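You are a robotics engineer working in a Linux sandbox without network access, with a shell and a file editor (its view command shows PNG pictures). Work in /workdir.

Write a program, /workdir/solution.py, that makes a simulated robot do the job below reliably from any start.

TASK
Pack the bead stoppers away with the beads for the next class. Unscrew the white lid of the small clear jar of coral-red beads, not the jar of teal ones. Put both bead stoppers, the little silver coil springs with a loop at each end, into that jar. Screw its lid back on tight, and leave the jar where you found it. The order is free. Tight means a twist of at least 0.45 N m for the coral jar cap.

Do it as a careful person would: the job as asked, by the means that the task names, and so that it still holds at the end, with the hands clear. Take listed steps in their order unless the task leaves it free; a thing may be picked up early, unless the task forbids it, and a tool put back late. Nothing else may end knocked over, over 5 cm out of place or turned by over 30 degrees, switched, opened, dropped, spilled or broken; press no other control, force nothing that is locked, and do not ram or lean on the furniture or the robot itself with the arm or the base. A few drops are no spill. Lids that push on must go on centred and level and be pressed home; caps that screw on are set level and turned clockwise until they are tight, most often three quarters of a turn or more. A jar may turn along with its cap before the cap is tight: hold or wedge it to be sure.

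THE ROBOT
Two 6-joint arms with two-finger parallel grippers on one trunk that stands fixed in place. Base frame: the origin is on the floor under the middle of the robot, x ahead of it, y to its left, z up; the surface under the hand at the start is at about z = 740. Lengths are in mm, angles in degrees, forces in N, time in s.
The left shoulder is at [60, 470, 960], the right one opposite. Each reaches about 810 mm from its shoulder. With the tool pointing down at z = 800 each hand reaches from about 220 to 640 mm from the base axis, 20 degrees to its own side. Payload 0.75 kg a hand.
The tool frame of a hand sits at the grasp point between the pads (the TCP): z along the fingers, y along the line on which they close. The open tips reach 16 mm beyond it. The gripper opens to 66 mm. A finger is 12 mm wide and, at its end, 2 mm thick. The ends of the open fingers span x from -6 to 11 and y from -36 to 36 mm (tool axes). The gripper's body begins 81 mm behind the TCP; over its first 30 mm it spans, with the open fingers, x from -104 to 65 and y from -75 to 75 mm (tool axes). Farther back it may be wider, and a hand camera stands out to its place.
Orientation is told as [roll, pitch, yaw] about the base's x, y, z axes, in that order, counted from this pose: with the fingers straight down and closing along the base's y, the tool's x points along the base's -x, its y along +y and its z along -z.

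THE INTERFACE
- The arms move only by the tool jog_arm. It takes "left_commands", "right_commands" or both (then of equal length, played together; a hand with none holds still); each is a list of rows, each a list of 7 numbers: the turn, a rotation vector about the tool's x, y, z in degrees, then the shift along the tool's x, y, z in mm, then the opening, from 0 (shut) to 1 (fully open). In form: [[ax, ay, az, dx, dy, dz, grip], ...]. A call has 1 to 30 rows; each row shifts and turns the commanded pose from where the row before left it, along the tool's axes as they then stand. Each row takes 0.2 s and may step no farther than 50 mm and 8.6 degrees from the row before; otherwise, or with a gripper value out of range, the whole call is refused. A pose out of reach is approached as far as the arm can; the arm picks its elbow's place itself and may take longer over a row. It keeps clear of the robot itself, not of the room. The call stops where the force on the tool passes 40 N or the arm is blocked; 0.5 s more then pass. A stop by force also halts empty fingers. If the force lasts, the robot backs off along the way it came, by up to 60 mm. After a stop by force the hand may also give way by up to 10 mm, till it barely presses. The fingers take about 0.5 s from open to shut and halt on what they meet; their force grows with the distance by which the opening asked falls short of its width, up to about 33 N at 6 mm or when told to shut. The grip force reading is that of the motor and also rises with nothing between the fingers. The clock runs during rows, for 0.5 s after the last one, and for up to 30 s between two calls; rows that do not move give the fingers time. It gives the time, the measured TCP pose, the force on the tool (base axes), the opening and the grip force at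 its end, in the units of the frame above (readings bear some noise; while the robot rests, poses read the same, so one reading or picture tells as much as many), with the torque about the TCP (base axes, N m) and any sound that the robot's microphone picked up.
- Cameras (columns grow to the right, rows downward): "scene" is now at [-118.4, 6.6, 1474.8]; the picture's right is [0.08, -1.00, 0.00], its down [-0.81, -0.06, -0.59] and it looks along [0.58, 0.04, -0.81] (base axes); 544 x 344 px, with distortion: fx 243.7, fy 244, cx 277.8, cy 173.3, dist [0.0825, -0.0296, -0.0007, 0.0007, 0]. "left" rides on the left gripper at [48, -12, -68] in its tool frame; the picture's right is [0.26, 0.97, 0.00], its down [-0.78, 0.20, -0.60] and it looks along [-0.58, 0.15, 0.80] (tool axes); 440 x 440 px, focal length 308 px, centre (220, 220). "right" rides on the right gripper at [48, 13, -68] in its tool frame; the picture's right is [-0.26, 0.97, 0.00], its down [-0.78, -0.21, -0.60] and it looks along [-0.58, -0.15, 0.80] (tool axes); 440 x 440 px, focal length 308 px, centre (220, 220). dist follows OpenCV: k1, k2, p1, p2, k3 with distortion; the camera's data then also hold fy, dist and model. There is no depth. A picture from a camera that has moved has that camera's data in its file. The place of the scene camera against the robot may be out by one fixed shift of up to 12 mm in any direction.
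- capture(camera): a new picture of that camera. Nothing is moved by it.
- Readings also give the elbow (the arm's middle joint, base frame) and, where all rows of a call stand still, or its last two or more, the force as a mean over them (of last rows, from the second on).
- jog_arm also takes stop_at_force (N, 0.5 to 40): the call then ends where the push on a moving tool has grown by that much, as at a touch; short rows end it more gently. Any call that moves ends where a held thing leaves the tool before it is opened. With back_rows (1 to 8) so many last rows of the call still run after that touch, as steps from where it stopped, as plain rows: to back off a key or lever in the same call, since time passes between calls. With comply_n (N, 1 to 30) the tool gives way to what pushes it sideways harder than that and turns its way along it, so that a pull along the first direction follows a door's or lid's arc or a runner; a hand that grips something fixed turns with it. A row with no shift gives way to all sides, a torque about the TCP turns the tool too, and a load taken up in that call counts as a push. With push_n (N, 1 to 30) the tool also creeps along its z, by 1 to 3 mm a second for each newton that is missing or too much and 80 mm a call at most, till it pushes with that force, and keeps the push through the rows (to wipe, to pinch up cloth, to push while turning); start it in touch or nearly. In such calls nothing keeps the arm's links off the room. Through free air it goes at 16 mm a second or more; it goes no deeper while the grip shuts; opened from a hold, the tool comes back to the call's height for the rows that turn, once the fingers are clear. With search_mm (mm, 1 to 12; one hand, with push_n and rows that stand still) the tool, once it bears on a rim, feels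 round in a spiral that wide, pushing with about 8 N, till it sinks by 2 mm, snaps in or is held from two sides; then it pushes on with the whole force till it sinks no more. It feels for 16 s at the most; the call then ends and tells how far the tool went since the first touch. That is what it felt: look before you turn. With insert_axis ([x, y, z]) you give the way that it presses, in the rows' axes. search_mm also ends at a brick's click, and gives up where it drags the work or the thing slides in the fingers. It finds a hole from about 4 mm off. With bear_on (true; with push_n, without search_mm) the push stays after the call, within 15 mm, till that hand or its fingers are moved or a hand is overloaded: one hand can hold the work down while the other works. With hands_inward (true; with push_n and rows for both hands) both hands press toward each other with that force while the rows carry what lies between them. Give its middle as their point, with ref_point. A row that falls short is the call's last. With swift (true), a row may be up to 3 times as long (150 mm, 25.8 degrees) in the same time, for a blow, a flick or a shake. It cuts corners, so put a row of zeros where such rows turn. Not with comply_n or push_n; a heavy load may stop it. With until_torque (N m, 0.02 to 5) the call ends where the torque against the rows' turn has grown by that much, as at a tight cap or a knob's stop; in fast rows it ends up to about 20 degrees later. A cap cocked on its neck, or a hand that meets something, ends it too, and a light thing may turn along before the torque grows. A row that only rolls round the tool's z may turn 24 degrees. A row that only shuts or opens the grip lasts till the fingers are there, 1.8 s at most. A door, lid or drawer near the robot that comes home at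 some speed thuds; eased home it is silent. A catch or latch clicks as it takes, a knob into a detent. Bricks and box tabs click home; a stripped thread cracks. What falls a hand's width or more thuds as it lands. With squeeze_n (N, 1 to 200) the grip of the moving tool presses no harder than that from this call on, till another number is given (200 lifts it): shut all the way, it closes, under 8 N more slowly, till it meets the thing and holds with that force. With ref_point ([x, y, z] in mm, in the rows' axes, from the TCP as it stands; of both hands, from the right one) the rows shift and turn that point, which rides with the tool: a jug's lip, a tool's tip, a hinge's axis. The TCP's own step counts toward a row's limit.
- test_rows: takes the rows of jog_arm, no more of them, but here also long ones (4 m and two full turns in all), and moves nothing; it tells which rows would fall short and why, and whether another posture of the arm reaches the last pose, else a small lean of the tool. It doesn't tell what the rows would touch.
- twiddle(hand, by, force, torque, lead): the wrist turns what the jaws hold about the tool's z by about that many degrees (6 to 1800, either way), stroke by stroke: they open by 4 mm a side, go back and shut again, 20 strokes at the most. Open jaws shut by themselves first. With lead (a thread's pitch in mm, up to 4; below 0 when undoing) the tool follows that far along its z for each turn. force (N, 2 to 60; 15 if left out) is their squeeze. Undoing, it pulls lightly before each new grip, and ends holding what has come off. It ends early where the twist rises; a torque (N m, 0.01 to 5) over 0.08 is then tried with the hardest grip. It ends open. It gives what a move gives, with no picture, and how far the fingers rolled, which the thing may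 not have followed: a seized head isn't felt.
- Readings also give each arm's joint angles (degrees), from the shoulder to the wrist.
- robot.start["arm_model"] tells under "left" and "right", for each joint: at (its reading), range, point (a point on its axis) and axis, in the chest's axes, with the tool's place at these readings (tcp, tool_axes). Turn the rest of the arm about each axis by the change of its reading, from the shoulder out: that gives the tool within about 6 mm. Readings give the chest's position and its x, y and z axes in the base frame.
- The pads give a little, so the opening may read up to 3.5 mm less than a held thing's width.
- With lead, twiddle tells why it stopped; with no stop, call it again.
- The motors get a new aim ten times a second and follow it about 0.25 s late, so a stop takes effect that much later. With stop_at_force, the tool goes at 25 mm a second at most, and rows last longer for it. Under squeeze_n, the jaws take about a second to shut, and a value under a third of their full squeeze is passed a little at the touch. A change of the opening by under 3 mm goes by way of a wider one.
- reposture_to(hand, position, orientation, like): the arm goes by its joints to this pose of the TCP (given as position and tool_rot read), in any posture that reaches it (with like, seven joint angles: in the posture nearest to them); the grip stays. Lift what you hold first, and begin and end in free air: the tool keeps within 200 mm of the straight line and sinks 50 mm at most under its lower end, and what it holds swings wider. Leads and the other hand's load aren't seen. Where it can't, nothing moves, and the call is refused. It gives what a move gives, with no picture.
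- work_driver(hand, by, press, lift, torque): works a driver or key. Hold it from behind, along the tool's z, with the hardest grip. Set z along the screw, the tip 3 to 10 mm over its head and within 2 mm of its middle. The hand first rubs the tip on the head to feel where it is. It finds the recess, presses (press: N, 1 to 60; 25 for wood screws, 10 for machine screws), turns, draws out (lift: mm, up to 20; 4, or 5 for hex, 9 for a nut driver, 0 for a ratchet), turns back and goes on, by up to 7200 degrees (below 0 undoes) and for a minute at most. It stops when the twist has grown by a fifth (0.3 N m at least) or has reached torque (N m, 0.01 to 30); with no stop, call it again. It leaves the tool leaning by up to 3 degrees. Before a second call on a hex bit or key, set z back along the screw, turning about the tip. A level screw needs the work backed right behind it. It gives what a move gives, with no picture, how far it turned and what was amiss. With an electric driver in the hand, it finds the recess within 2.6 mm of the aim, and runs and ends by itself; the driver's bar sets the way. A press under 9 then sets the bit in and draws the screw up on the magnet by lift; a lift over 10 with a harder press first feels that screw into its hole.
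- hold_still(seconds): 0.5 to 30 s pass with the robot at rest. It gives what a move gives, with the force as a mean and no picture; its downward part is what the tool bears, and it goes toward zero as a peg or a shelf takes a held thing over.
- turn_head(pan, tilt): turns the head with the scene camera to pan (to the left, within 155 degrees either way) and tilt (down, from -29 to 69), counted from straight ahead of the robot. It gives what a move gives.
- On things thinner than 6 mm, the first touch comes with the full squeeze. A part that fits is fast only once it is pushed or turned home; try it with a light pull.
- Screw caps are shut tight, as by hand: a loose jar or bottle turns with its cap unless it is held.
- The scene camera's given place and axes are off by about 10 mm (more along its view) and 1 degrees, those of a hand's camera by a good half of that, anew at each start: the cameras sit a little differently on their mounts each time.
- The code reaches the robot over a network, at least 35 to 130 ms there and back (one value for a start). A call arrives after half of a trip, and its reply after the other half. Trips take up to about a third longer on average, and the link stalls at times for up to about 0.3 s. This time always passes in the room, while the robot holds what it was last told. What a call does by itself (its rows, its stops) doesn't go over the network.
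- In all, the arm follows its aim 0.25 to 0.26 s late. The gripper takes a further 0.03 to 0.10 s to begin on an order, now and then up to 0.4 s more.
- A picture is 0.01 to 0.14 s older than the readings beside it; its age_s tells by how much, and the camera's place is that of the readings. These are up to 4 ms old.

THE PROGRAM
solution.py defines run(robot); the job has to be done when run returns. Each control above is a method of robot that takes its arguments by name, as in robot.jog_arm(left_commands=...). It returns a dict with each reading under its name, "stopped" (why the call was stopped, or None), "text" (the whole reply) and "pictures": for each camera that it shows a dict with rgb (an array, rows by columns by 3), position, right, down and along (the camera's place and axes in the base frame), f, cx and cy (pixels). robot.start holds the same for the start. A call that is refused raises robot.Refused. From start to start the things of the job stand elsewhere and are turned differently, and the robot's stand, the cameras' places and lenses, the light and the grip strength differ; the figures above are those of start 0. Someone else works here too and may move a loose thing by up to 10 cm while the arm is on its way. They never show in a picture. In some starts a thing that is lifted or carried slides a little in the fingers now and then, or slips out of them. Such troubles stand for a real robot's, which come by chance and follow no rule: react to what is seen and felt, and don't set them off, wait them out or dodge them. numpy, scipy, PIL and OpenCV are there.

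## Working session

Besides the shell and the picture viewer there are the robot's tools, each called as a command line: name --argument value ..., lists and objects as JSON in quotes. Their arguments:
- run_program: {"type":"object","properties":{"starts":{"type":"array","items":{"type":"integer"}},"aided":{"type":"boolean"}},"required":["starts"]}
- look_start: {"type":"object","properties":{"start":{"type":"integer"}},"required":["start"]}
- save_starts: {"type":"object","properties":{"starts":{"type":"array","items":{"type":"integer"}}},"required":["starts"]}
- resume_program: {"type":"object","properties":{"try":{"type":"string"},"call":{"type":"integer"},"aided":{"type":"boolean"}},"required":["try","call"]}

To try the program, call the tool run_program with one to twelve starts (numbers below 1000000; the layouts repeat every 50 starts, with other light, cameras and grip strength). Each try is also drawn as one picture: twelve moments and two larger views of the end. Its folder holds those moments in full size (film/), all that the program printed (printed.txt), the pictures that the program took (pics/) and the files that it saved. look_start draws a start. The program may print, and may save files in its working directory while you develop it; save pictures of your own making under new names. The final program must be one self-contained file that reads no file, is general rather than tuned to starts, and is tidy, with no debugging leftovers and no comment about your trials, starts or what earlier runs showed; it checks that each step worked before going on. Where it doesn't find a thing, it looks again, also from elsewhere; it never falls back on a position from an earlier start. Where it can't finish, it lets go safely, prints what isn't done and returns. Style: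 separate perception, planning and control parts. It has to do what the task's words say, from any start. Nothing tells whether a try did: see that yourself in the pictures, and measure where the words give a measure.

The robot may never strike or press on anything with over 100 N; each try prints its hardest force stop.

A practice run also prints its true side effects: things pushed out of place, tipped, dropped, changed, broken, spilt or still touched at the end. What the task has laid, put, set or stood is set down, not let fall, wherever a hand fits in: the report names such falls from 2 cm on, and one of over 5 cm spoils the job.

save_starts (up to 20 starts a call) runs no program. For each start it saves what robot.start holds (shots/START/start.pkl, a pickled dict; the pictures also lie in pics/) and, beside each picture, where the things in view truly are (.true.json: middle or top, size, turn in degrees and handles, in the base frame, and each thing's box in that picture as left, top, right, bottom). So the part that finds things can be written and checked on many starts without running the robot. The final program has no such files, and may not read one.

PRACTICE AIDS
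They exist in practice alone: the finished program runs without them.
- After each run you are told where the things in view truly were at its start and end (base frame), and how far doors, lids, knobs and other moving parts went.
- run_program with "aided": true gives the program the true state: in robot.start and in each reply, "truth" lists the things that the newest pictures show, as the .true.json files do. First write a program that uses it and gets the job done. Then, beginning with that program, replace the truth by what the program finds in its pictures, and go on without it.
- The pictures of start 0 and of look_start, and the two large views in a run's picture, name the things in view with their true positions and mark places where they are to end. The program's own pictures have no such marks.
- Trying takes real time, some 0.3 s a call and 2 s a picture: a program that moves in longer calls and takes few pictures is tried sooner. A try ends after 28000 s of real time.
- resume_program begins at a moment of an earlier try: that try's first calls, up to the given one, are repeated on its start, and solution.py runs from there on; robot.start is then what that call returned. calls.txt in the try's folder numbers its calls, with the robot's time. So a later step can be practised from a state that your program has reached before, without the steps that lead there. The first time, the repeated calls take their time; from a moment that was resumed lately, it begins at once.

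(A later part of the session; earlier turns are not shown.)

```bash
cd /workdir && ls && wc -l src/*.py && cat build.sh && cat src/10_head.py && cat src/40_control.py
```

```text
__pycache__
build.sh
dev
lay.py
pics
runs
shots
solution.py
src
src_v1
src_v2
src_v3
src_v4
start0
  184 src/10_head.py
  339 src/20_perception.py
  114 src/25_stoppers.py
  163 src/30_planning.py
  242 src/40_control.py
  657 src/50_task.py
 1699 total
#!/bin/sh
cd /workdir; cat src/10_head.py src/20_perception.py src/25_stoppers.py src/30_planning.py src/40_control.py "$@" > solution.py; python3 -m py_compile solution.py && wc -l solution.py
"""Put the two bead stoppers into the jar of coral beads and screw its lid back on.

The left hand holds the jar from the side while the right hand turns the lid from above. The right hand keeps the lid
while the left one fetches the stoppers. Lengths are in mm, angles in degrees.
"""
import functools
import itertools

import cv2
import numpy as np
from scipy.ndimage import map_coordinates
from scipy.optimize import least_squares
from scipy.spatial import cKDTree
from scipy.spatial.transform import Rotation

# The things of the job
TABLE_Z = 740.0
LID_RADIUS, LID_HEIGHT, LID_BEVEL = 28.5, 11.4, 0.6
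JAR_RADIUS, JAR_HEIGHT, MOUTH_RADIUS = 28.0, 72.0, 22.5
RIM_OVER_LID = 2.5                      # heights on the jar count from the middle of the closed lid
BEADS_RADIUS, BEADS_UNDER_LID = 24.5, 53.0
BLOCK_SIZE = 60.0                       # the cube on which the jar stands
LID_Z = TABLE_Z + BLOCK_SIZE + JAR_HEIGHT - RIM_OVER_LID
COIL_LENGTH, COIL_RADIUS = 13.5, 4.7
LOOP_ALONG, LOOP_ACROSS, LOOP_RADII = 12.15, 3.3, (5.45, 7.6)

# The gripper, in its tool frame
FULL_OPENING = 66.0
TIP_Z = 16.0
TIP_NEAR_X, TIP_FAR_X, TIP_THICKNESS = 7.5, -2.25, 2.25
NEAR_SLOPE, FAR_SLOPE, OUTER_SLOPE, INNER_SLOPE = 0.214, 0.342, 0.407, 0.091
PAD_X = (TIP_NEAR_X + TIP_FAR_X) / 2

UP = np.array([0.0, 0.0, 1.0])
FINGERS_DOWN = np.diag([-1.0, 1.0, -1.0])


class Failure(Exception):
    """A step of the job could not be done."""


# ---------------------------------------------------------------------------------------------------------------------
# Geometry
# ---------------------------------------------------------------------------------------------------------------------

def unit(v):
    return v / np.linalg.norm(v, axis=-1, keepdims=True)


def turn(rotation_vector):
    return Rotation.from_rotvec(rotation_vector, degrees=True).as_matrix()


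def turn_vector(matrix):
    return Rotation.from_matrix(matrix).as_rotvec(degrees=True)


def attitude(roll, pitch, yaw):
    return Rotation.from_euler("xyz", [roll, pitch, yaw], degrees=True).as_matrix() @ FINGERS_DOWN


def attitude_angles(matrix):
    return Rotation.from_matrix(matrix @ FINGERS_DOWN).as_euler("xyz", degrees=True)


def angle_between(a, b):
    return np.degrees(np.arctan2(np.linalg.norm(np.cross(a, b)), np.dot(a, b)))


def turn_onto(a, b):
    """The smallest rotation that takes direction a to direction b."""
    normal = np.cross(a, b)
    return turn(normal / (np.linalg.norm(normal) + 1e-12) * angle_between(a, b))


def bearing(v):
    return np.degrees(np.arctan2(v[1], v[0]))


def wrapped(angle, period=360.0):
    return (angle + period / 2) % period - period / 2


class Pose:
    """A place p and axes R (as columns)."""

    def __init__(self, p, R):
        self.p, self.R = np.array(p, float), np.array(R, float)

    def __matmul__(self, other):
        return Pose(self.outward(other.p), self.R @ other.R)

    def inverse(self):
        return Pose(-self.R.T @ self.p, self.R.T)

    def outward(self, points):
        return np.asarray(points, float) @ self.R.T + self.p

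    def inward(self, points):
        return (np.asarray(points, float) - self.p) @ self.R

    def shifted(self, shift):
        return Pose(self.p + shift, self.R)

    def advanced(self, distance):
        return self.shifted(self.R[:, 2] * distance)

    def rolled(self, angle):
        return Pose(self.p, self.R @ turn(UP * angle))

    @classmethod
    def placing(cls, local_point, target, R):
        """The pose with axes R that has its local_point at target."""
        return cls(target - R @ np.asarray(local_point, float), R)


class Kinematics:
    """Forward and inverse kinematics of one arm, from the robot's own description."""

    TURN_WEIGHT = 3.0                   # mm that count as much as one degree
    FOREARM_WEIGHT = np.array([0, 0, 0, 0.2, 0, 0])     # keeps the forearm from whirling when the wrist is straight

    def __init__(self, start, side):
        model = start["arm_model"][side]
        chest = Pose(start["chest position"], np.array(start["chest axes"]).T)
        self.moving = [i for i, (low, high) in enumerate(model["range"]) if high > low]
        self.zero = np.array(model["at"])[self.moving]
        self.limits = np.array(model["range"])[self.moving]
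        self.points = chest.outward(np.array(model["point"])[self.moving])
        self.axes = unit(np.array(model["axis"])[self.moving] @ chest.R.T)
        self.tool = chest @ Pose(model["tcp"], turn(turn_vector(np.array(model["tool_axes"]).T)))
        self.shoulder, elbow, wrist = self.points[[1, 2, 4]]
        self.arm_length = np.linalg.norm(elbow - self.shoulder) + np.linalg.norm(wrist - elbow)
        self.hand_length = np.linalg.norm(self.tool.p - wrist)

    def forward(self, joints):
        return self._pose_and_jacobian(joints)[0]

    def _pose_and_jacobian(self, joints):
        link, points, axes = Pose(np.zeros(3), np.eye(3)), [], []
        for point, axis, R in zip(self.points, self.axes, turn(self.axes * (joints - self.zero)[:, None])):
            points.append(link.outward(point))
            axes.append(link.R @ axis)
            link = link @ Pose(point - R @ point, R)
        pose, axes = link @ self.tool, np.array(axes)
        return pose, np.vstack([np.radians(np.cross(axes, pose.p - np.array(points))).T, self.TURN_WEIGHT * axes.T])

    def inverse(self, target, seed):
        """The joint angles for target that are nearest to seed."""
        joints = np.array(seed, float)
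        for _ in range(80):
            pose, jacobian = self._pose_and_jacobian(joints)
            error = np.r_[target.p - pose.p, self.TURN_WEIGHT * turn_vector(target.R @ pose.R.T)]
            step = np.linalg.solve(jacobian.T @ jacobian + np.diag(self.FOREARM_WEIGHT ** 2 + 0.05),
                                   jacobian.T @ error - self.FOREARM_WEIGHT ** 2 * joints)
            joints += step * min(1.0, 12 / (np.abs(step).max() + 1e-9))
            if np.abs(step).max() < 0.003:
                break
        return joints

    def posture(self, target):
        """The joint angles for target with the elbow up and the forearm unrolled."""
        waist = self.zero[0] + self.axes[0][2] * wrapped(
            bearing(target.p - self.shoulder) - bearing(self.points[4] - self.shoulder))
        seeds = ([waist, 35, 90, 0, wrist, roll] for wrist, roll in itertools.product((60, -50), (0, 110, -110)))
        found = [self.inverse(target, seed) for seed in seeds]
        found = [np.r_[q[:3], wrapped(q[3:])] for q in found]
        return min(found, key=lambda q: abs(q[3]) + 20 * np.linalg.norm(self.forward(q).p - target.p) + 500 * (q[2] < 12))

    def sweep(self, start, goal):
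        """Joint angles on the way from start to goal, where the tool's height and distance from the waist change evenly."""
        def spot(pose):
            return np.array([np.linalg.norm((pose.p - self.shoulder)[:2]), pose.p[2]])

        here, there = self.forward(start), self.forward(goal)
        count = int(max(np.abs(goal - start).max() / 6, np.linalg.norm(there.p - here.p) / 28,
                        np.linalg.norm(turn_vector(there.R @ here.R.T)) / 6)) + 1
        path = []
        for share in np.arange(1, count) / count:
            joints = start + share * (goal - start)
            pose = self.forward(joints)
            out, up = spot(here) + share * (spot(there) - spot(here)) - spot(pose)
            path.append(self.inverse(pose.shifted(unit((pose.p - self.shoulder) * [1, 1, 0]) * out + UP * up), joints))
        return path + [goal]


# ---------------------------------------------------------------------------------------------------------------------
# Control
# ---------------------------------------------------------------------------------------------------------------------

class Rig:
    """The robot with its latest readings."""

    def __init__(self, robot):
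        self.robot, self.reading = robot, dict(robot.start)

    def call(self, control, **arguments):
        reply = getattr(self.robot, control)(**arguments)
        self.reading.update({key: value for key, value in reply.items() if key != "pictures"})
        return reply

    def picture(self, camera):
        return self.call("capture", camera=camera)["pictures"][camera]

    def scene_view(self):
        picture = self.picture("scene")
        return View(picture, stated_camera(picture))


class Arm:
    """One arm with its gripper and camera.

    Friction holds each joint still until its aim is far enough ahead of it. The arm adds that lead to every move and
    takes it back afterwards, so that the joints don't creep; it learns their sag as it goes. The hand's true attitude
    differs from the one that is read; lean is the turn between the two, as last measured by the camera.
    """

    ROW_SHIFT, ROW_TURN, ROWS = 45.0, 8.0, 30
    END_MARGINS = np.outer([1.0, 0.4, 1.0, 1.0, 1.0, 6.0], [1, -1])
    GREATEST_SAG = np.array([1.0, 3.0, 3.0, 2.0, 3.0, 2.0])

    def __init__(self, rig, side):
        self.rig, self.side = rig, side
        self.kinematics = Kinematics(rig.robot.start, side)
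        self.lean, self.grip = np.eye(3), 1.0
        self.aim, self.sag = self.read_pose, np.zeros(6)
        self.stated_mount = self.read_pose.inverse() @ stated_camera(rig.robot.start["pictures"][side])
        self.mount, self.rest_joints = None, self.joints

    def read(self, name):
        return self.rig.reading[f"{self.side}_{name}"]

    @property
    def read_pose(self):
        return Pose(self.read("position"), attitude(*self.read("tool_rot")))

    @property
    def pose(self):
        pose = self.read_pose
        return Pose(pose.p, self.lean @ pose.R)

    @property
    def joints(self):
        return self.kinematics.inverse(self.read_pose, np.array(self.read("joint angles"))[self.kinematics.moving])

    @property
    def opening(self):
        return self.read("opening")

    @property
    def holding(self):
        return self.grip == 0 and self.opening > 4.5

    @property
    def twist(self):
        """The torque against a clockwise turn, as seen from above."""
        return self.read("ft_torque")[2]

    def as_read(self, pose):
        return Pose(pose.p, self.lean.T @ pose.R)

    def look(self):
        return View(self.rig.picture(self.side), self.pose @ self.mount, self.pose, self.opening)

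    def look_at(self, point, distance):
        """A view of point from about that distance; None if the arm can't get there."""
        pose = plan_view(self.kinematics, self.mount, point, distance)
        if pose is None:
            return None
        self.swing(pose)
        return self.look()

    def level_by(self, lid):
        """Correct the hand's attitude by a lid that is known to be level; gives the lid in the corrected frame."""
        in_hand = lid.seen_from(self.pose)
        self.lean = turn_onto(lid.axis, UP) @ self.lean
        return in_hand.carried_by(self.pose)

    def _dead_band(self):
        reach = np.linalg.norm((self.pose.p - self.kinematics.shoulder)[:2])
        return np.array([0.12, 0.5 + 0.001 * reach, 0.38, 0.12, 0.18, 0.08])

    def _rows(self, aims):
        """Rows through these aims, none of them longer than a row may be."""
        rows = []
        for aim in aims:
            start, spin = self.aim, turn_vector(aim.R @ self.aim.R.T)
            count = int(max(np.linalg.norm(aim.p - start.p) / self.ROW_SHIFT, np.linalg.norm(spin) / self.ROW_TURN)) + 1
            for share in np.arange(1, count + 1) / count:
                following = Pose(start.p + share * (aim.p - start.p), turn(share * spin) @ start.R)
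                step = self.aim.inverse() @ following
                rows.append([*turn_vector(step.R), *step.p, self.grip])
                self.aim = following
        return rows

    def play(self, rows, **options):
        """Run rows; gives the reason if they ended early."""
        for first in range(0, len(rows), self.ROWS):
            batch = np.array(rows[first:first + self.ROWS], float).tolist()
            reply = self.rig.call("jog_arm", **{f"{self.side}_commands": batch}, **options)
            stopped = reply["stopped"] or next((key for key in reply if "out of reach" in key), None)
            if stopped:
                self.aim = self.read_pose
                return stopped
        return None

    def _aim_at(self, joints):
        return self.kinematics.forward(np.clip(joints, *(self.kinematics.limits + self.END_MARGINS).T))

    def _follow(self, path, pressing=False, **options):
        """Go through a list of joint angles, allowing for friction. Unless the move is to end pressing on something,
        relax afterwards and learn from where the joints come to rest."""
        band, aims, previous, way = self._dead_band(), [], self.joints, np.zeros(6)
        for joints in path:
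            way = np.clip(way + (joints - previous) / 0.08, -1, 1)
            aims.append(self._aim_at(joints + self.sag + band * way))
            previous = joints
        aims += [aims[-1]] * 2
        if pressing:
            return self.play(self._rows(aims), **options)
        stopped = self.play(self._rows(aims + [self._aim_at(previous + self.sag)]), **options)
        if not stopped:
            short = np.where(np.abs(way) > 0.99, previous - self.joints, 0.0)
            self.sag = np.clip(self.sag + 0.8 * short, -self.GREATEST_SAG, self.GREATEST_SAG)
        return stopped

    def move(self, target, step=25.0, **options):
        """Move along a straight line, by step mm a row."""
        start, target = self.read_pose, self.as_read(target)
        spin = turn_vector(target.R @ start.R.T)
        count = int(max(np.linalg.norm(target.p - start.p) / step, np.linalg.norm(spin) / 6.5)) + 1
        path = [self.joints]
        for share in np.arange(1, count + 1) / count:
            waypoint = Pose(start.p + share * (target.p - start.p), turn(share * spin) @ start.R)
            path.append(self.kinematics.inverse(waypoint, path[-1]))
        return self._follow(path[1:], **options)

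    def reposture(self, joints):
        """Have the robot go to these joint angles by itself. Unlike rows, this always gets past a straight wrist, and
        it leaves the commanded pose exactly known."""
        pose, like = self.kinematics.forward(joints), np.array(self.read("joint angles"))
        like[self.kinematics.moving] = joints
        reply = self.rig.call("reposture_to", hand=self.side, position=pose.p.tolist(),
                              orientation=attitude_angles(pose.R).tolist(), like=like.tolist())
        self.aim = self.read_pose if reply["stopped"] else pose

    def swing_joints(self, goal):
        """Move all joints together to goal; a stop on the way is tried once more."""
        for _ in range(2):
            stopped = self._follow(self.kinematics.sweep(self.joints, goal))
            if not stopped:
                return
            if "out of reach" in stopped and abs(self.joints[4]) < 8:
                self.reposture(goal + self.sag)
                return
        raise Failure(f"the {self.side} arm is blocked")

    def swing(self, target):
        """Move by the joints into the arm's plain posture for target."""
        self.swing_joints(self.kinematics.posture(self.as_read(target)))

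    def stand_aside(self, place):
        """Swing about the shoulder to this arm's own side of that place, out of the other hand's way."""
        shoulder, waist_axis = self.kinematics.shoulder, self.kinematics.axes[0]
        outward, offset = np.sign(shoulder[1]), (place - shoulder)[:2]
        swing = bearing(offset) + outward * np.degrees(250 / np.linalg.norm(offset)) - bearing(self.pose.p - shoulder)
        if outward * swing > 1:
            self.swing_joints(self.joints + [swing * waist_axis[2], 0, 0, 0, 0, 0])

    def rise(self):
        """Go straight up to travel height, slowly at first."""
        if self.pose.p[2] < TABLE_Z + 50:
            self.move(self.pose.shifted(UP * 25), step=8)
        if self.pose.p[2] < TRAVEL_Z - 15:
            self.move(at_travel_height(self.pose))

    def settle(self, target, within=1.2, step=25.0, tries=6):
        """Move straight to target and correct what is left; tells whether it came near."""
        stops = 0
        for _ in range(tries):
            miss = self.pose.inverse() @ target
            if stops > 1 or np.linalg.norm(miss.p) < within and np.linalg.norm(turn_vector(miss.R)) < 0.7 * within:
                break
            stops += bool(self.move(target, step))
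        return np.linalg.norm(self.pose.p - target.p) < 2.5 * within

    def roll(self, angle, lead=0.0, pace=7.5, **options):
        """Turn the wrist about the tool's z, going along it by lead mm for each whole turn."""
        count = int(abs(angle) / pace) + 1
        step = Pose(UP * lead * angle / 360 / count, turn(UP * angle / count))
        for _ in range(count):
            self.aim = self.aim @ step
        return self.play([[0, 0, angle / count, *step.p, self.grip]] * count, **options)

    def touch_down(self, rows=5):
        """Creep straight down until the hand bears lightly on something."""
        start = self.pose
        if not self.play([[0, 0, 0, 0, 0, 0, self.grip]] * rows, push_n=2.0, insert_axis=(-UP @ start.R).tolist()):
            self.aim = self.aim.shifted(UP * (self.pose.p[2] - start.p[2] - 1.5))

    def feel_round(self, width, push):
        """Press along the tool's z and feel round in a spiral until what is held sinks in."""
        self.play([[0, 0, 0, 0, 0, 0, self.grip]] * 3, push_n=push, search_mm=width)
        self.aim = self.read_pose

    def set_grip(self, opening, **options):
        self.grip = float(np.clip(opening / FULL_OPENING, 0, 1))
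        rows = [[0, 0, 0, 0, 0, 0, self.grip]] * 2
        if self.play(rows, **options):
            self.play(rows, **options)

    def shut(self, squeeze):
        self.set_grip(0, squeeze_n=squeeze)

    def calibrate_camera(self):
        """Find where the camera truly sits on the hand, trying other backgrounds if need be."""
        picture = self.rig.robot.start["pictures"][self.side]
        for roll in (25, -50, 75, -100, None):
            self.mount = calibrate_mount(picture, self.stated_mount, FULL_OPENING)
            if self.mount is not None:
                return
            if roll is not None:
                self.set_grip(FULL_OPENING)
                self.roll(roll)
                picture = self.rig.picture(self.side)
        raise Failure(f"the {self.side} camera doesn't show its fingers")
```

```bash
cd /workdir && cat src/50_task.py
```

```text
# ---------------------------------------------------------------------------------------------------------------------
# The job
# ---------------------------------------------------------------------------------------------------------------------

STOPPER_COUNT = 2
THREAD_PITCH, THREAD_TURN = 3.5, 255.0
SEATED_HEIGHT = 3.5                     # of a lid that rests on the neck, over its place when closed
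TIGHT_TORQUE, TORQUE_MARGIN = 0.45, 0.15
STOPPER_SQUEEZE, FULL_SQUEEZE = 10.0, 200.0


class LostSight(Failure):
    """A thing is not where it was last seen."""


class Mark:
    """The middle of the closed lid as an arm finds it in one posture, with the hand's lean there."""

    def __init__(self, arm, centre):
        self.arm, self.centre, self.lean = arm, centre, arm.lean

    def recall(self, drift=0.0):
        self.arm.lean = self.lean
        return self.centre + drift


def see_lid(arm, guess, spread):
    """The lid near the guess; if it doesn't show, the hand backs off a little and looks again."""
    lid = find_lid(arm.look(), guess, spread)
    if lid is None:
        lid = find_lid(arm.look(), guess, spread + 15, tilt_spread=8)
    if lid is None and not arm.holding:
        arm.move(arm.pose.advanced(-15), step=8)
        lid = find_lid(arm.look(), guess, spread + 15)
    if lid is None:
        raise LostSight(f"the {arm.side} camera doesn't find the lid")
    return lid


def count_near(point, places):
    return sum(np.linalg.norm(point - place) < 30 for place in places)


def attempt(step, undo, times=3):
    """Run step; where it loses sight of something, undo it and start it afresh."""
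    for times_left in reversed(range(times)):
        try:
            return step()
        except LostSight:
            undo()
            if not times_left:
                raise


class Jar:
    """Finding, holding, opening and closing the jar."""

    def __init__(self, rig, left, right):
        self.rig, self.left, self.right = rig, left, right
        self.front = self.side = self.mouth = self.top = None       # marks for the four postures at the jar
        self.front_pose = self.release_pitch = None                 # the left hand's stand-off, and its slant at the mouth
        self.seat = None                                            # the closed lid, in the holding left hand's frame
        self.seat_over_beads = None                                 # the way from the beads to there
        self.home = None                                            # where the right hand first found the lid
        self.drift = np.zeros(3)                                    # how far the jar has moved since it was marked
        self.lid_state = "untouched"

    @property
    def centre(self):
        return self.top.centre + self.drift

    # --- Finding it --------------------------------------------------------------------------------------------------

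    def guesses(self):
        """Places where the lid may be: where it was, then from the head's camera, then from a sweep of the left hand."""
        def within_reach(view):
            places = [place + UP * BEADS_UNDER_LID for place, _ in coral_patches(view, LID_Z - BEADS_UNDER_LID)]
            return [place for place in places if np.linalg.norm(place - left.kinematics.shoulder) < 850 and
                    np.linalg.norm(place - right.kinematics.shoulder) < 700]

        left, right = self.left, self.right
        if self.home is not None:
            yield self.home
        yield from within_reach(self.rig.scene_view())
        for pan in (-20, 10):
            self.rig.call("turn_head", pan=pan, tilt=55)
            yield from within_reach(self.rig.scene_view())
        for point in plan_survey((330, 470), (-200, 0, 200), LID_Z, left.pose.p):
            right.stand_aside(point)
            view = left.look_at(point, 300)
            yield from within_reach(view) if view else []

    def find(self):
        """Find the white lid over the coral beads with the left camera."""
        for guess in self.guesses():
            self.right.stand_aside(guess)
            view = self.left.look_at(guess - UP * 20, 230)
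            beads = view and locate_beads(view, guess - UP * BEADS_UNDER_LID, 150)
            lid = beads is not None and find_lid(view, Lid(beads + UP * BEADS_UNDER_LID), 35)
            if lid:
                return self.left.level_by(lid)
        raise Failure("the jar of coral beads wasn't found")

    def mark_mouth(self, centre):
        """While the lid is on and easy to see, note where the jar is for the postures that will fill it."""
        left = self.left
        self.front_pose = plan_view(left.kinematics, left.mount, centre - UP * 30, 200)
        if self.front_pose is None:
            raise Failure("the jar is out of the left hand's reach")
        left.swing(self.front_pose)
        left.settle(self.front_pose, 3)
        view = left.look()
        beads = locate_beads(view, centre - UP * BEADS_UNDER_LID, 50)
        if beads is None:
            raise LostSight("the left camera doesn't find the jar")
        lid = Lid(beads + UP * BEADS_UNDER_LID)
        self.front, self.drift = Mark(left, lid.centre), np.zeros(3)
        self.release_pitch = plan_release_pitch(left.kinematics, lid.centre)
        for place, spread in [(FAR_IN_SIGHT, 30)] + [(NEAR_IN_SIGHT, 12)] * 3:
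            left.swing(Pose.placing(place, lid.centre, left.lean @ facing(left.kinematics, lid.centre, self.release_pitch)))
            expected, lid = lid, left.level_by(see_lid(left, lid, spread))
            if place == NEAR_IN_SIGHT and np.linalg.norm(lid.centre - expected.centre) < 5:
                self.mouth = Mark(left, lid.centre)
                left.swing(self.front_pose)
                return
        raise LostSight("the views of the lid disagree")

    def inspect(self):
        """See from the front where the open jar stands now; gives that view and where the beads are in it."""
        left = self.left
        expected = self.front.recall(self.drift) - UP * BEADS_UNDER_LID
        for _ in range(3):
            pose = self.front_pose.shifted(self.drift)
            left.swing(pose)
            left.settle(pose, 2.5)
            view = left.look()
            beads = locate_beads(view, expected, 130)
            if beads is not None:
                surprise = np.linalg.norm(beads - expected)
                self.drift, expected = self.drift + beads - expected, beads
                if surprise < 8:
                    return view, beads
        raise Failure("the open jar is no longer in sight")

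    # --- The left hand on the jar ------------------------------------------------------------------------------------

    def go_beside(self, centre):
        """Bring the left hand level with the jar, short of it; gives the lid as seen from there."""
        left = self.left
        grip = plan_jar_grip(left.kinematics, centre)
        left.swing(grip.advanced(-115).shifted(UP * 25))
        left.settle(grip.advanced(-80), 4)
        guess = nearest_beads(left.look(), centre - UP * BEADS_UNDER_LID) + UP * BEADS_UNDER_LID
        if np.linalg.norm(guess - centre) > 100:
            raise LostSight("the jar isn't in front of the left hand")
        left.settle(plan_jar_grip(left.kinematics, guess).advanced(-75), 8)
        return left.level_by(see_lid(left, Lid(guess), 25))

    def hold_closed(self, centre):
        left = self.left
        lid = self.go_beside(centre)
        for back, within in ((24, 2.0), (0, 1.5)):
            left.settle(plan_jar_grip(left.kinematics, lid.centre).advanced(-back), within, step=12)
            lid = left.level_by(see_lid(left, lid, 7))
        self.clasp(lid.centre)
        self.seat = see_lid(left, lid, 5).seen_from(left.pose)
        self.side = Mark(left, left.pose.outward(self.seat.centre))
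        beads = locate_beads_beside(left.look(), self.side.centre - UP * BEADS_UNDER_LID)
        self.seat_over_beads = None if beads is None else self.side.centre - beads

    def hold_open(self):
        left = self.left
        self.inspect()
        centre = self.side.recall(self.drift)
        grip = plan_jar_grip(left.kinematics, centre)
        left.swing(grip.advanced(-115).shifted(UP * 25))
        for back, within in ((65, 4.0), (24, 1.5)):
            left.settle(grip.advanced(-back), within)
        centre = self.centre_by_beads(centre)
        self.clasp(centre)
        self.note_seat(centre)

    def centre_by_beads(self, guess):
        """The middle of the closed lid, going by the beads before the left hand; the guess if they don't tell."""
        if self.seat_over_beads is None:
            return guess
        beads = locate_beads_beside(self.left.look(), guess - self.seat_over_beads)
        return guess if beads is None else beads + self.seat_over_beads

    def note_seat(self, guess):
        """Note how high and how deep the jar lies in the left hand; sideways the fingers centre it."""
        centre = self.left.pose.inward(self.centre_by_beads(guess))
        self.seat = Lid([centre[0], self.seat.centre[1], centre[2]], self.seat.axis)

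    def clasp(self, centre):
        left = self.left
        grip = plan_jar_grip(left.kinematics, centre)
        left.settle(grip, 1.3, step=8)
        if np.linalg.norm(left.pose.p - grip.p) > 5:
            raise LostSight("the left hand doesn't get round the jar")
        left.shut(FULL_SQUEEZE)
        if abs(left.opening - 2 * JAR_RADIUS) > 7:
            raise LostSight("the left hand missed the jar")

    def unclasp(self):
        """If the left hand is beside the jar, open it and draw it back."""
        left = self.left
        held = left.pose
        if held.p[2] < LID_Z and held.R[2, 2] > -0.4:
            left.set_grip(FULL_OPENING)
            left.move(held.advanced(-65), step=12)
            left.move(held.advanced(-115).shifted(UP * 50))

    # --- The right hand on the lid -----------------------------------------------------------------------------------

    def grip_lid(self, lid, roll):
        """Take the lid from above, with the wrist at that roll."""
        right = self.right
        if np.linalg.norm(right.pose.p - lid.centre) > 60:
            right.swing(Pose(lid.centre + UP * 70, facing(right.kinematics, lid.centre, 90)))
            lid = right.level_by(see_lid(right, lid, 35))
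        right.roll(roll - right.joints[5], pace=20)
        for _ in range(3):
            right.settle(plan_lid_grip(right.pose, lid).advanced(-24), 2.0, step=10)
            lid = see_lid(right, lid, 10)
            grip = plan_lid_grip(right.pose, lid)
            right.settle(grip.advanced(-18), 1.2, step=5)
            right.move(grip, step=4, pressing=True)
            if right.pose.p[2] < grip.p[2] + 7:
                break
        else:
            raise LostSight("the right fingers land on top of the lid")
        lid = see_lid(right, lid, 6)
        right.settle(plan_lid_grip(right.pose, lid), 1.2)
        right.shut(FULL_SQUEEZE)
        if abs(right.opening - 2 * LID_RADIUS) > 5:
            raise LostSight("the right hand missed the lid")
        return lid

    def let_go_of_lid(self, height):
        self.right.set_grip(FULL_OPENING)
        self.right.move(self.right.pose.advanced(-height), step=8)

    def regrip_lid(self, roll):
        lid = self.lid_in_hand().carried_by(self.right.pose)
        self.let_go_of_lid(20)
        attempt(lambda: self.grip_lid(lid, roll), undo=lambda: self.let_go_of_lid(20))

    def lid_in_hand(self):
        """The held lid in the right hand's frame."""
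        right = self.right
        if not right.holding:
            raise Failure("the lid has slipped out of the right hand")
        lid = find_lid(right.look(), LID_IN_HAND.carried_by(right.pose), 12, tilt_spread=10)
        return lid.seen_from(right.pose) if lid else LID_IN_HAND

    def lid_over_seat(self, height):
        """The place at that height over the closed lid's, and the held lid: as the left camera sees it, or else by the
        right hand's reckoning."""
        seat = self.seat.carried_by(self.left.pose)
        goal = Lid(seat.centre + seat.axis * height, seat.axis)
        for spread, tilt_spread in ((12, 3), (22, 7)):
            lid = find_lid(self.left.look(), goal, spread, tilt_spread, least_support=0.68)
            if lid:
                return goal, lid
        lid = self.lid_in_hand().carried_by(self.right.pose)
        return goal, Lid(seat.centre + lid.centre - self.centre, lid.axis)

    def lid_lies_at(self, height, within):
        goal, lid = self.lid_over_seat(height)
        return abs(lid.centre[2] - goal.centre[2]) < within and angle_between(lid.axis, goal.axis) < 4

    def shift(self, shift):
        """Set the closed jar, which the right hand holds by its lid, down a little to one side."""
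        right = self.right
        start = right.pose
        right.settle(start.shifted(UP * 5), 2, step=3)
        right.settle(start.shifted(UP * 5 + shift), 1.5, step=5)
        right.move(start.shifted(shift - UP * 2), step=2, pressing=True)

    # --- Opening -----------------------------------------------------------------------------------------------------

    def open(self):
        attempt(self.take_hold, undo=self.let_go)
        self.unscrew()
        self.right.move(self.right.pose.shifted(UP * 20), step=10)
        self.right.stand_aside(self.centre)
        self.unclasp()

    def take_hold(self):
        """Get the jar into the left hand and its lid into the right one; shift it first if it is too far for that."""
        left, right = self.left, self.right
        lid = self.find()
        from_above, from_side = Mark(left, lid.centre), Mark(left, self.go_beside(lid.centre).centre)
        shift = plan_jar_shift(left.kinematics, from_side.centre, left.lean)
        left.move(left.pose.advanced(-40).shifted(UP * 25))
        if shift.any():
            found = self.grip_lid(lid, 0).centre
            self.home = found if self.home is None else self.home
            self.shift(shift)
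            self.let_go_of_lid(60)
            right.stand_aside(lid.centre)
        self.mark_mouth(from_above.recall(shift))
        self.hold_closed(from_side.recall(shift))
        self.top = Mark(right, self.grip_lid(Lid(from_above.centre + shift), ROLL_RANGE).centre)
        self.home = self.top.centre if self.home is None else self.home

    def unscrew(self):
        right = self.right
        self.lid_state = "loose"
        for _ in range(3):
            right.roll(-ROLL_RANGE - right.joints[5], THREAD_PITCH)
            turned = right.pose
            right.move(turned.advanced(-11), step=3)
            goal, lid = self.lid_over_seat(13)
            if lid.centre[2] > goal.centre[2] - 6:
                self.lid_state = "off"
                return
            right.move(turned, step=3, pressing=True)
            self.regrip_lid(ROLL_RANGE)
        raise Failure("the lid doesn't come off")

    # --- Closing -----------------------------------------------------------------------------------------------------
< truncated lines 326-344 >
....r_[right.kinematics.posture(right.as_read(over))[:5], -ROLL_RANGE])
        in_hand = self.lid_in_hand()
        right.settle(plan_lid_grip(right.pose, Lid(centre + UP * 15), in_hand), 2, step=8)
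        for search_width in (3.0, 4.5, 6.0, 8.0):
            if self.lower_lid(self.line_up_lid(in_hand), search_width):
                break
            right.move(right.pose.shifted(UP * 8), step=3)
            self.note_seat(self.left.pose.outward(self.seat.centre))
        else:
            raise Failure("the lid doesn't sit on the neck")
        self.lid_state = "loose"
        in_hand = self.lid_in_hand()
        if np.linalg.norm(in_hand.centre[:2]) > 2.5 or angle_between(in_hand.axis, LID_IN_HAND.axis) > 4:
            right.roll(20, THREAD_PITCH)
            self.regrip_lid(-ROLL_RANGE)

    def line_up_lid(self, in_hand):
        """Bring the lid level and 11 mm over its closed place; gives the shift that is still missing."""
        right = self.right
        for tries_left in reversed(range(5)):
            goal, lid = self.lid_over_seat(11)
            miss = goal.centre - lid.centre
            if not tries_left or np.linalg.norm(miss[:2]) < 0.9 and angle_between(lid.axis, goal.axis) < 1.5:
                return miss
            target = Lid(right.pose.outward(in_hand.centre) + miss, goal.axis)
            right.settle(plan_lid_grip(right.pose, target, Lid(in_hand.centre, right.pose.R.T @ lid.axis)), 0.9, step=5)

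    def lower_lid(self, miss, search_width):
        """Lower the lined-up lid, feeling round if it lands on the rim; tells whether it sits on the neck."""
        right = self.right
        right.move(right.pose.shifted(miss - UP * 11), step=2, pressing=True)
        if self.lid_lies_at(SEATED_HEIGHT, 2.0):
            return True
        right.feel_round(search_width, push=7.0)
        return self.lid_lies_at(SEATED_HEIGHT, 2.0)

    def screw_on(self):
        """Turn the lid clockwise until it is tight; tells whether it went down straight."""
        right = self.right
        turned, drag = 0.0, 0.2
        while turned < 2.5 * THREAD_TURN:
            if right.joints[5] > ROLL_RANGE - 25:
                self.regrip_lid(-ROLL_RANGE)
            start = right.joints[5]
            room, free = ROLL_RANGE - 15 - start, THREAD_TURN - 50 - turned
            if free > 10:
                stopped = right.roll(min(room, free), THREAD_PITCH, until_torque=0.35)
                drag = drag if stopped else np.clip(right.twist, 0.08, 0.3)
            else:
                stopped = right.roll(room, THREAD_PITCH, pace=3, until_torque=0.25)
            torque = self.tighten(drag) if stopped else 0.0
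            if torque > 0.25:
                if not self.lid_lies_at(0, 2.0):
                    return False
                if torque > TIGHT_TORQUE:
                    self.lid_state = "tight"
                    return True
                self.lid_state, turned = "shut, but not tight", turned + THREAD_TURN / 2
            turned += max(right.joints[5] - start, 10)
        return self.lid_state != "loose"

    def tighten(self, drag):
        """Wind the wrist up in small steps; gives the greatest torque beyond its own drag."""
        right = self.right
        start, peak = right.joints[5], 0.0
        for _ in range(25):
            right.roll(0.7)
            peak = max(peak, right.twist - drag)
            if peak > TIGHT_TORQUE + TORQUE_MARGIN or right.joints[5] > start + 9:
                break
        return peak

    def put_home(self):
        """Let go of the closed jar, and set it back if it has strayed from where it was found."""
        right = self.right
        self.let_go_of_lid(25)
        self.unclasp()
        for _ in range(3):
            lid = see_lid(right, Lid(LID_IN_HAND.carried_by(right.pose.advanced(25)).centre), 12)
            self.drift = lid.centre - self.top.centre
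            if np.linalg.norm((self.home - lid.centre)[:2]) < 5:
                break
            self.shift((self.home - self.grip_lid(lid, 0).centre) * [1, 1, 0])
            self.let_go_of_lid(25)
        self.let_go()

    def let_go(self):
        """Take both hands away from the jar."""
        if self.right.pose.p[2] < LID_Z + 50:
            self.let_go_of_lid(60)
        self.unclasp()


class Picker:
    """One hand's work on the table: finding stoppers, picking them up and laying things down."""

    FAINT, CLEAR = 0.055, 0.075         # scores of a stopper from afar

    def __init__(self, arm, other_arm, jar, survey_xs, survey_ys):
        self.arm, self.other_arm, self.jar = arm, other_arm, jar
        self.survey_xs, self.survey_ys = np.array(survey_xs), np.array(survey_ys)
        self.hints, self.examined, self.given_up = [], [], []

    def look_at(self, point):
        self.other_arm.stand_aside(point)
        return self.arm.look_at(point, 270)

    def note(self, view, centre, half_width):
        """Keep what may be stoppers on the table as hints; gives the clear ones that are still worth a try."""
        found = find_stoppers(view, np.r_[centre[:2], TABLE_Z + COIL_RADIUS], half_width, self.FAINT)
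        found = [stopper for stopper in found if not count_near(stopper.centre, self.given_up)]
        for stopper in found:
            if not count_near(stopper.centre, self.hints + (self.examined if stopper.score < self.CLEAR else [])):
                self.hints.append(stopper.centre)
        return [stopper for stopper in found if stopper.score > self.CLEAR]

    def fetch(self):
        """Look at the hinted places, then all round the jar, and pick up the first stopper that can be had; gives its
        outline in the tool frame, or None."""
        jar = self.jar.centre
        survey = plan_survey(jar[0] + self.survey_xs, jar[1] + self.survey_ys, TABLE_Z, self.arm.pose.p)
        self.examined, misses = [], []
        for _ in range(25):
            if not self.hints and not survey:
                break
            point = (self.hints or survey).pop(0)
            self.examined.append(point)
            view = self.look_at(point)
            for stopper in self.note(view, point, 160)[:1] if view else []:
                self.hints = [hint for hint in self.hints if not count_near(hint, [stopper.centre])]
                axes = plan_pick(self.arm.kinematics, stopper, jar)
                load = None if axes is None else self.pick(stopper, axes)
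                if load is not None:
                    return load
                place = self.draw_nearer(stopper) if axes is None else stopper.centre
                misses.append(place)
                (self.hints if count_near(place, misses) < 4 else self.given_up).insert(0, place)
        return None

    def pick(self, stopper, axes):
        """Pinch the stopper across its coil and lift it; gives its outline in the tool frame, or None."""
        arm, load = self.arm, None
        stopper = self.pinch(stopper, axes, PICK_OPENING)
        if stopper and arm.holding and arm.opening < 18:
            load = Pose(np.r_[arm.pose.p[:2], pick_pose(stopper, axes).p[2]], arm.pose.R).inward(stopper_points(stopper))
        elif stopper:
            arm.set_grip(PICK_OPENING)
        arm.rise()
        if load is None or not arm.holding:
            arm.set_grip(FULL_OPENING)
            return None
        return load - [0, load[:24, 1].mean(), 0]

    def draw_nearer(self, stopper):
        """Move a stopper that can't be picked up as it lies, just above the table; gives where to look for it."""
        arm = self.arm
        plan = plan_draw(arm.kinematics, stopper.centre, self.jar.centre)
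        if plan is None:
            return stopper.centre
        axes, shift = plan
        if self.pinch(stopper, axes, WIDE_OPENING) and arm.holding:
            lifted = arm.pose.shifted(UP * 9)
            arm.move(lifted, step=4)
            arm.move(lifted.shifted(shift), step=10)
            arm.touch_down(rows=7)
        place = np.r_[arm.pose.p[:2], stopper.centre[2]]
        arm.set_grip(WIDE_OPENING)
        arm.rise()
        arm.set_grip(FULL_OPENING)
        return place

    def pinch(self, stopper, axes, opening):
        """Come down to the stopper picture by picture, set the fingertips on the table and close them; gives the
        stopper as last seen, or None if it is gone."""
        arm = self.arm
        self.other_arm.stand_aside(stopper.centre)
        arm.swing(at_travel_height(stand_off(pick_pose(stopper, axes), 60)))
        for distance, within, spread in ((60, 4.0, 35), (26, 2.0, 10), (HOVER, 1.5, 6)):
            arm.settle(stand_off(pick_pose(stopper, axes), distance), within, step=max(12, distance / 3), tries=4)
            heading, stopper = stopper.heading, track_stopper(arm.look(), stopper, spread)
            if stopper is None or abs(wrapped(stopper.heading - heading, 180)) > 35:
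                return None
            axes = turn(UP * wrapped(stopper.heading - heading, 180)) @ axes
            if arm.opening > opening + 5:
                arm.set_grip(opening)
        arm.settle(stand_off(pick_pose(stopper, axes), HOVER), 1.4, step=8, tries=4)
        arm.move(pick_pose(stopper, axes), step=4, pressing=True)
        arm.touch_down()
        arm.shut(STOPPER_SQUEEZE)
        return stopper

    def lay_down(self, toward):
        """Lay what the hand holds on bare table beside the jar, on the side toward that point; gives the place."""
        arm, jar = self.arm, self.jar.centre
        place = np.r_[jar[:2] + 170 * unit((toward - jar)[:2]), TABLE_Z + COIL_RADIUS]
        arm.rise()
        view = self.look_at(place)
        spot = view and Stopper(find_bare_spot(view, place, 40), bearing(place - arm.kinematics.shoulder), 1.0)
        axes = spot and plan_pick(arm.kinematics, spot, jar)
        if axes is None:
            raise Failure(f"the {arm.side} hand finds no place for what it holds")
        pose = pick_pose(spot, axes)
        arm.swing(at_travel_height(pose))
        arm.settle(pose.shifted(UP * 28), 4)
        arm.move(pose.shifted(UP * 16), step=4, pressing=True)
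        arm.touch_down(rows=9)
        arm.set_grip(arm.opening + 16)
        arm.rise()
        arm.set_grip(FULL_OPENING)
        return spot.centre


class Job:
    """The whole job: the left hand packs, and the right one passes over what the left one can't pick up."""

    def __init__(self, robot):
        rig = Rig(robot)
        self.left, self.right = Arm(rig, "left"), Arm(rig, "right")
        self.jar = Jar(rig, self.left, self.right)
        self.packer = Picker(self.left, self.right, self.jar, (-70, 80), (360, 200, 40, -120))
        self.helper = Picker(self.right, self.left, self.jar, (-60, 100), (100, -60, -220))
        self.packed = 0

    def do(self):
        for arm in (self.left, self.right):
            arm.reposture(arm.joints)
            arm.calibrate_camera()
        self.packer.note(self.left.look(), np.array([400.0, 100.0]), 220)
        for rounds_left in reversed(range(3)):
            self.jar.open()
            more_in_reach = self.pack()
            self.jar.close()
            if self.packed == STOPPER_COUNT or not rounds_left or not (more_in_reach or self.pass_over()):
                return

    def pack(self):
        """Put stoppers into the open jar; tells whether it had to stop with some still within the left hand's reach."""
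        metal = metal_area(*self.jar.inspect())
        for _ in range(4 * STOPPER_COUNT):
            load = self.packer.fetch()
            if load is None:
                return False
            let_go = self.put_in(load)
            if self.left.holding:
                self.packer.hints.insert(0, self.packer.lay_down(self.left.kinematics.shoulder))
                return True
            self.left.set_grip(FULL_OPENING)
            before, metal = metal, metal_area(*self.jar.inspect())
            self.packed += metal > before + (12 if let_go else 40)
            if self.packed == STOPPER_COUNT:
                return False
        return True

    def put_in(self, load):
        """Lower the stopper into the jar's mouth and let it go there; tells whether it got that far."""
        arm, jar = self.left, self.jar
        jar.inspect()
        opening = max(arm.opening + 7, 20.0)
        mouth = jar.mouth.recall(jar.drift) + UP * RIM_OVER_LID
        pose = plan_release(mouth, arm.lean @ facing(arm.kinematics, mouth, jar.release_pitch), load, opening)
        if not arm.holding or not reaches(arm.kinematics, arm.as_read(pose), stretch=0.985):
            return False
        arm.swing(pose.shifted(UP * 52))
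        arm.move(pose.shifted(UP * 34), step=8)
        if arm.settle(pose.shifted(UP * 18), 2.0, step=8, tries=4):
            arm.settle(pose, 2.5, step=5, tries=4)
        arrived = arm.holding and np.linalg.norm((arm.pose.p - pose.p) * [1, 1, 0.4]) < 6
        if arrived:
            arm.set_grip(opening)
        arm.move(Pose([*arm.pose.p[:2], pose.p[2] + 35], arm.pose.R), step=8)
        return arrived

    def pass_over(self):
        """With the jar closed, lay a stopper where the left hand can have it; tells whether there was one."""
        self.left.swing_joints(self.left.rest_joints)
        self.helper.hints, self.helper.given_up = self.packer.given_up, []
        for _ in range(3):
            if self.helper.fetch() is None:
                return False
            place = self.helper.lay_down(self.left.kinematics.shoulder)
            view = self.helper.look_at(place)
            if view and any(np.linalg.norm(found.centre - place) < 60 for found in self.helper.note(view, place, 160)):
                self.packer.hints, self.packer.given_up = [place], []
                return True
        return False

    def wind_down(self):
        """Put down whatever is held and take the hands clear."""
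        self.jar.unclasp()
        if self.left.holding:
            self.packer.lay_down(self.left.kinematics.shoulder)
        self.left.rise()
        if self.right.holding and (self.jar.lid_state == "off" or self.right.opening < LID_RADIUS):
            self.left.swing_joints(self.left.rest_joints)
            self.helper.lay_down(self.right.kinematics.shoulder)
        self.jar.let_go()

    def undone(self):
        """What is left of the job, in words."""
        things = [] if self.jar.lid_state == "tight" else [f"the lid is {self.jar.lid_state}"]
        if self.packed < STOPPER_COUNT:
            things.append(f"{STOPPER_COUNT - self.packed} of {STOPPER_COUNT} stoppers were not seen to go into the jar")
        return things


def run(robot):
    job = Job(robot)
    for step in (job.do, job.wind_down):
        try:
            step()
        except (Failure, robot.Refused) as trouble:
            print(f"Stopped: {trouble}.")
    undone = job.undone()
    print(f"Not done: {'; '.join(undone)}." if undone else "Both stoppers are in the jar and its lid is tight.")
```

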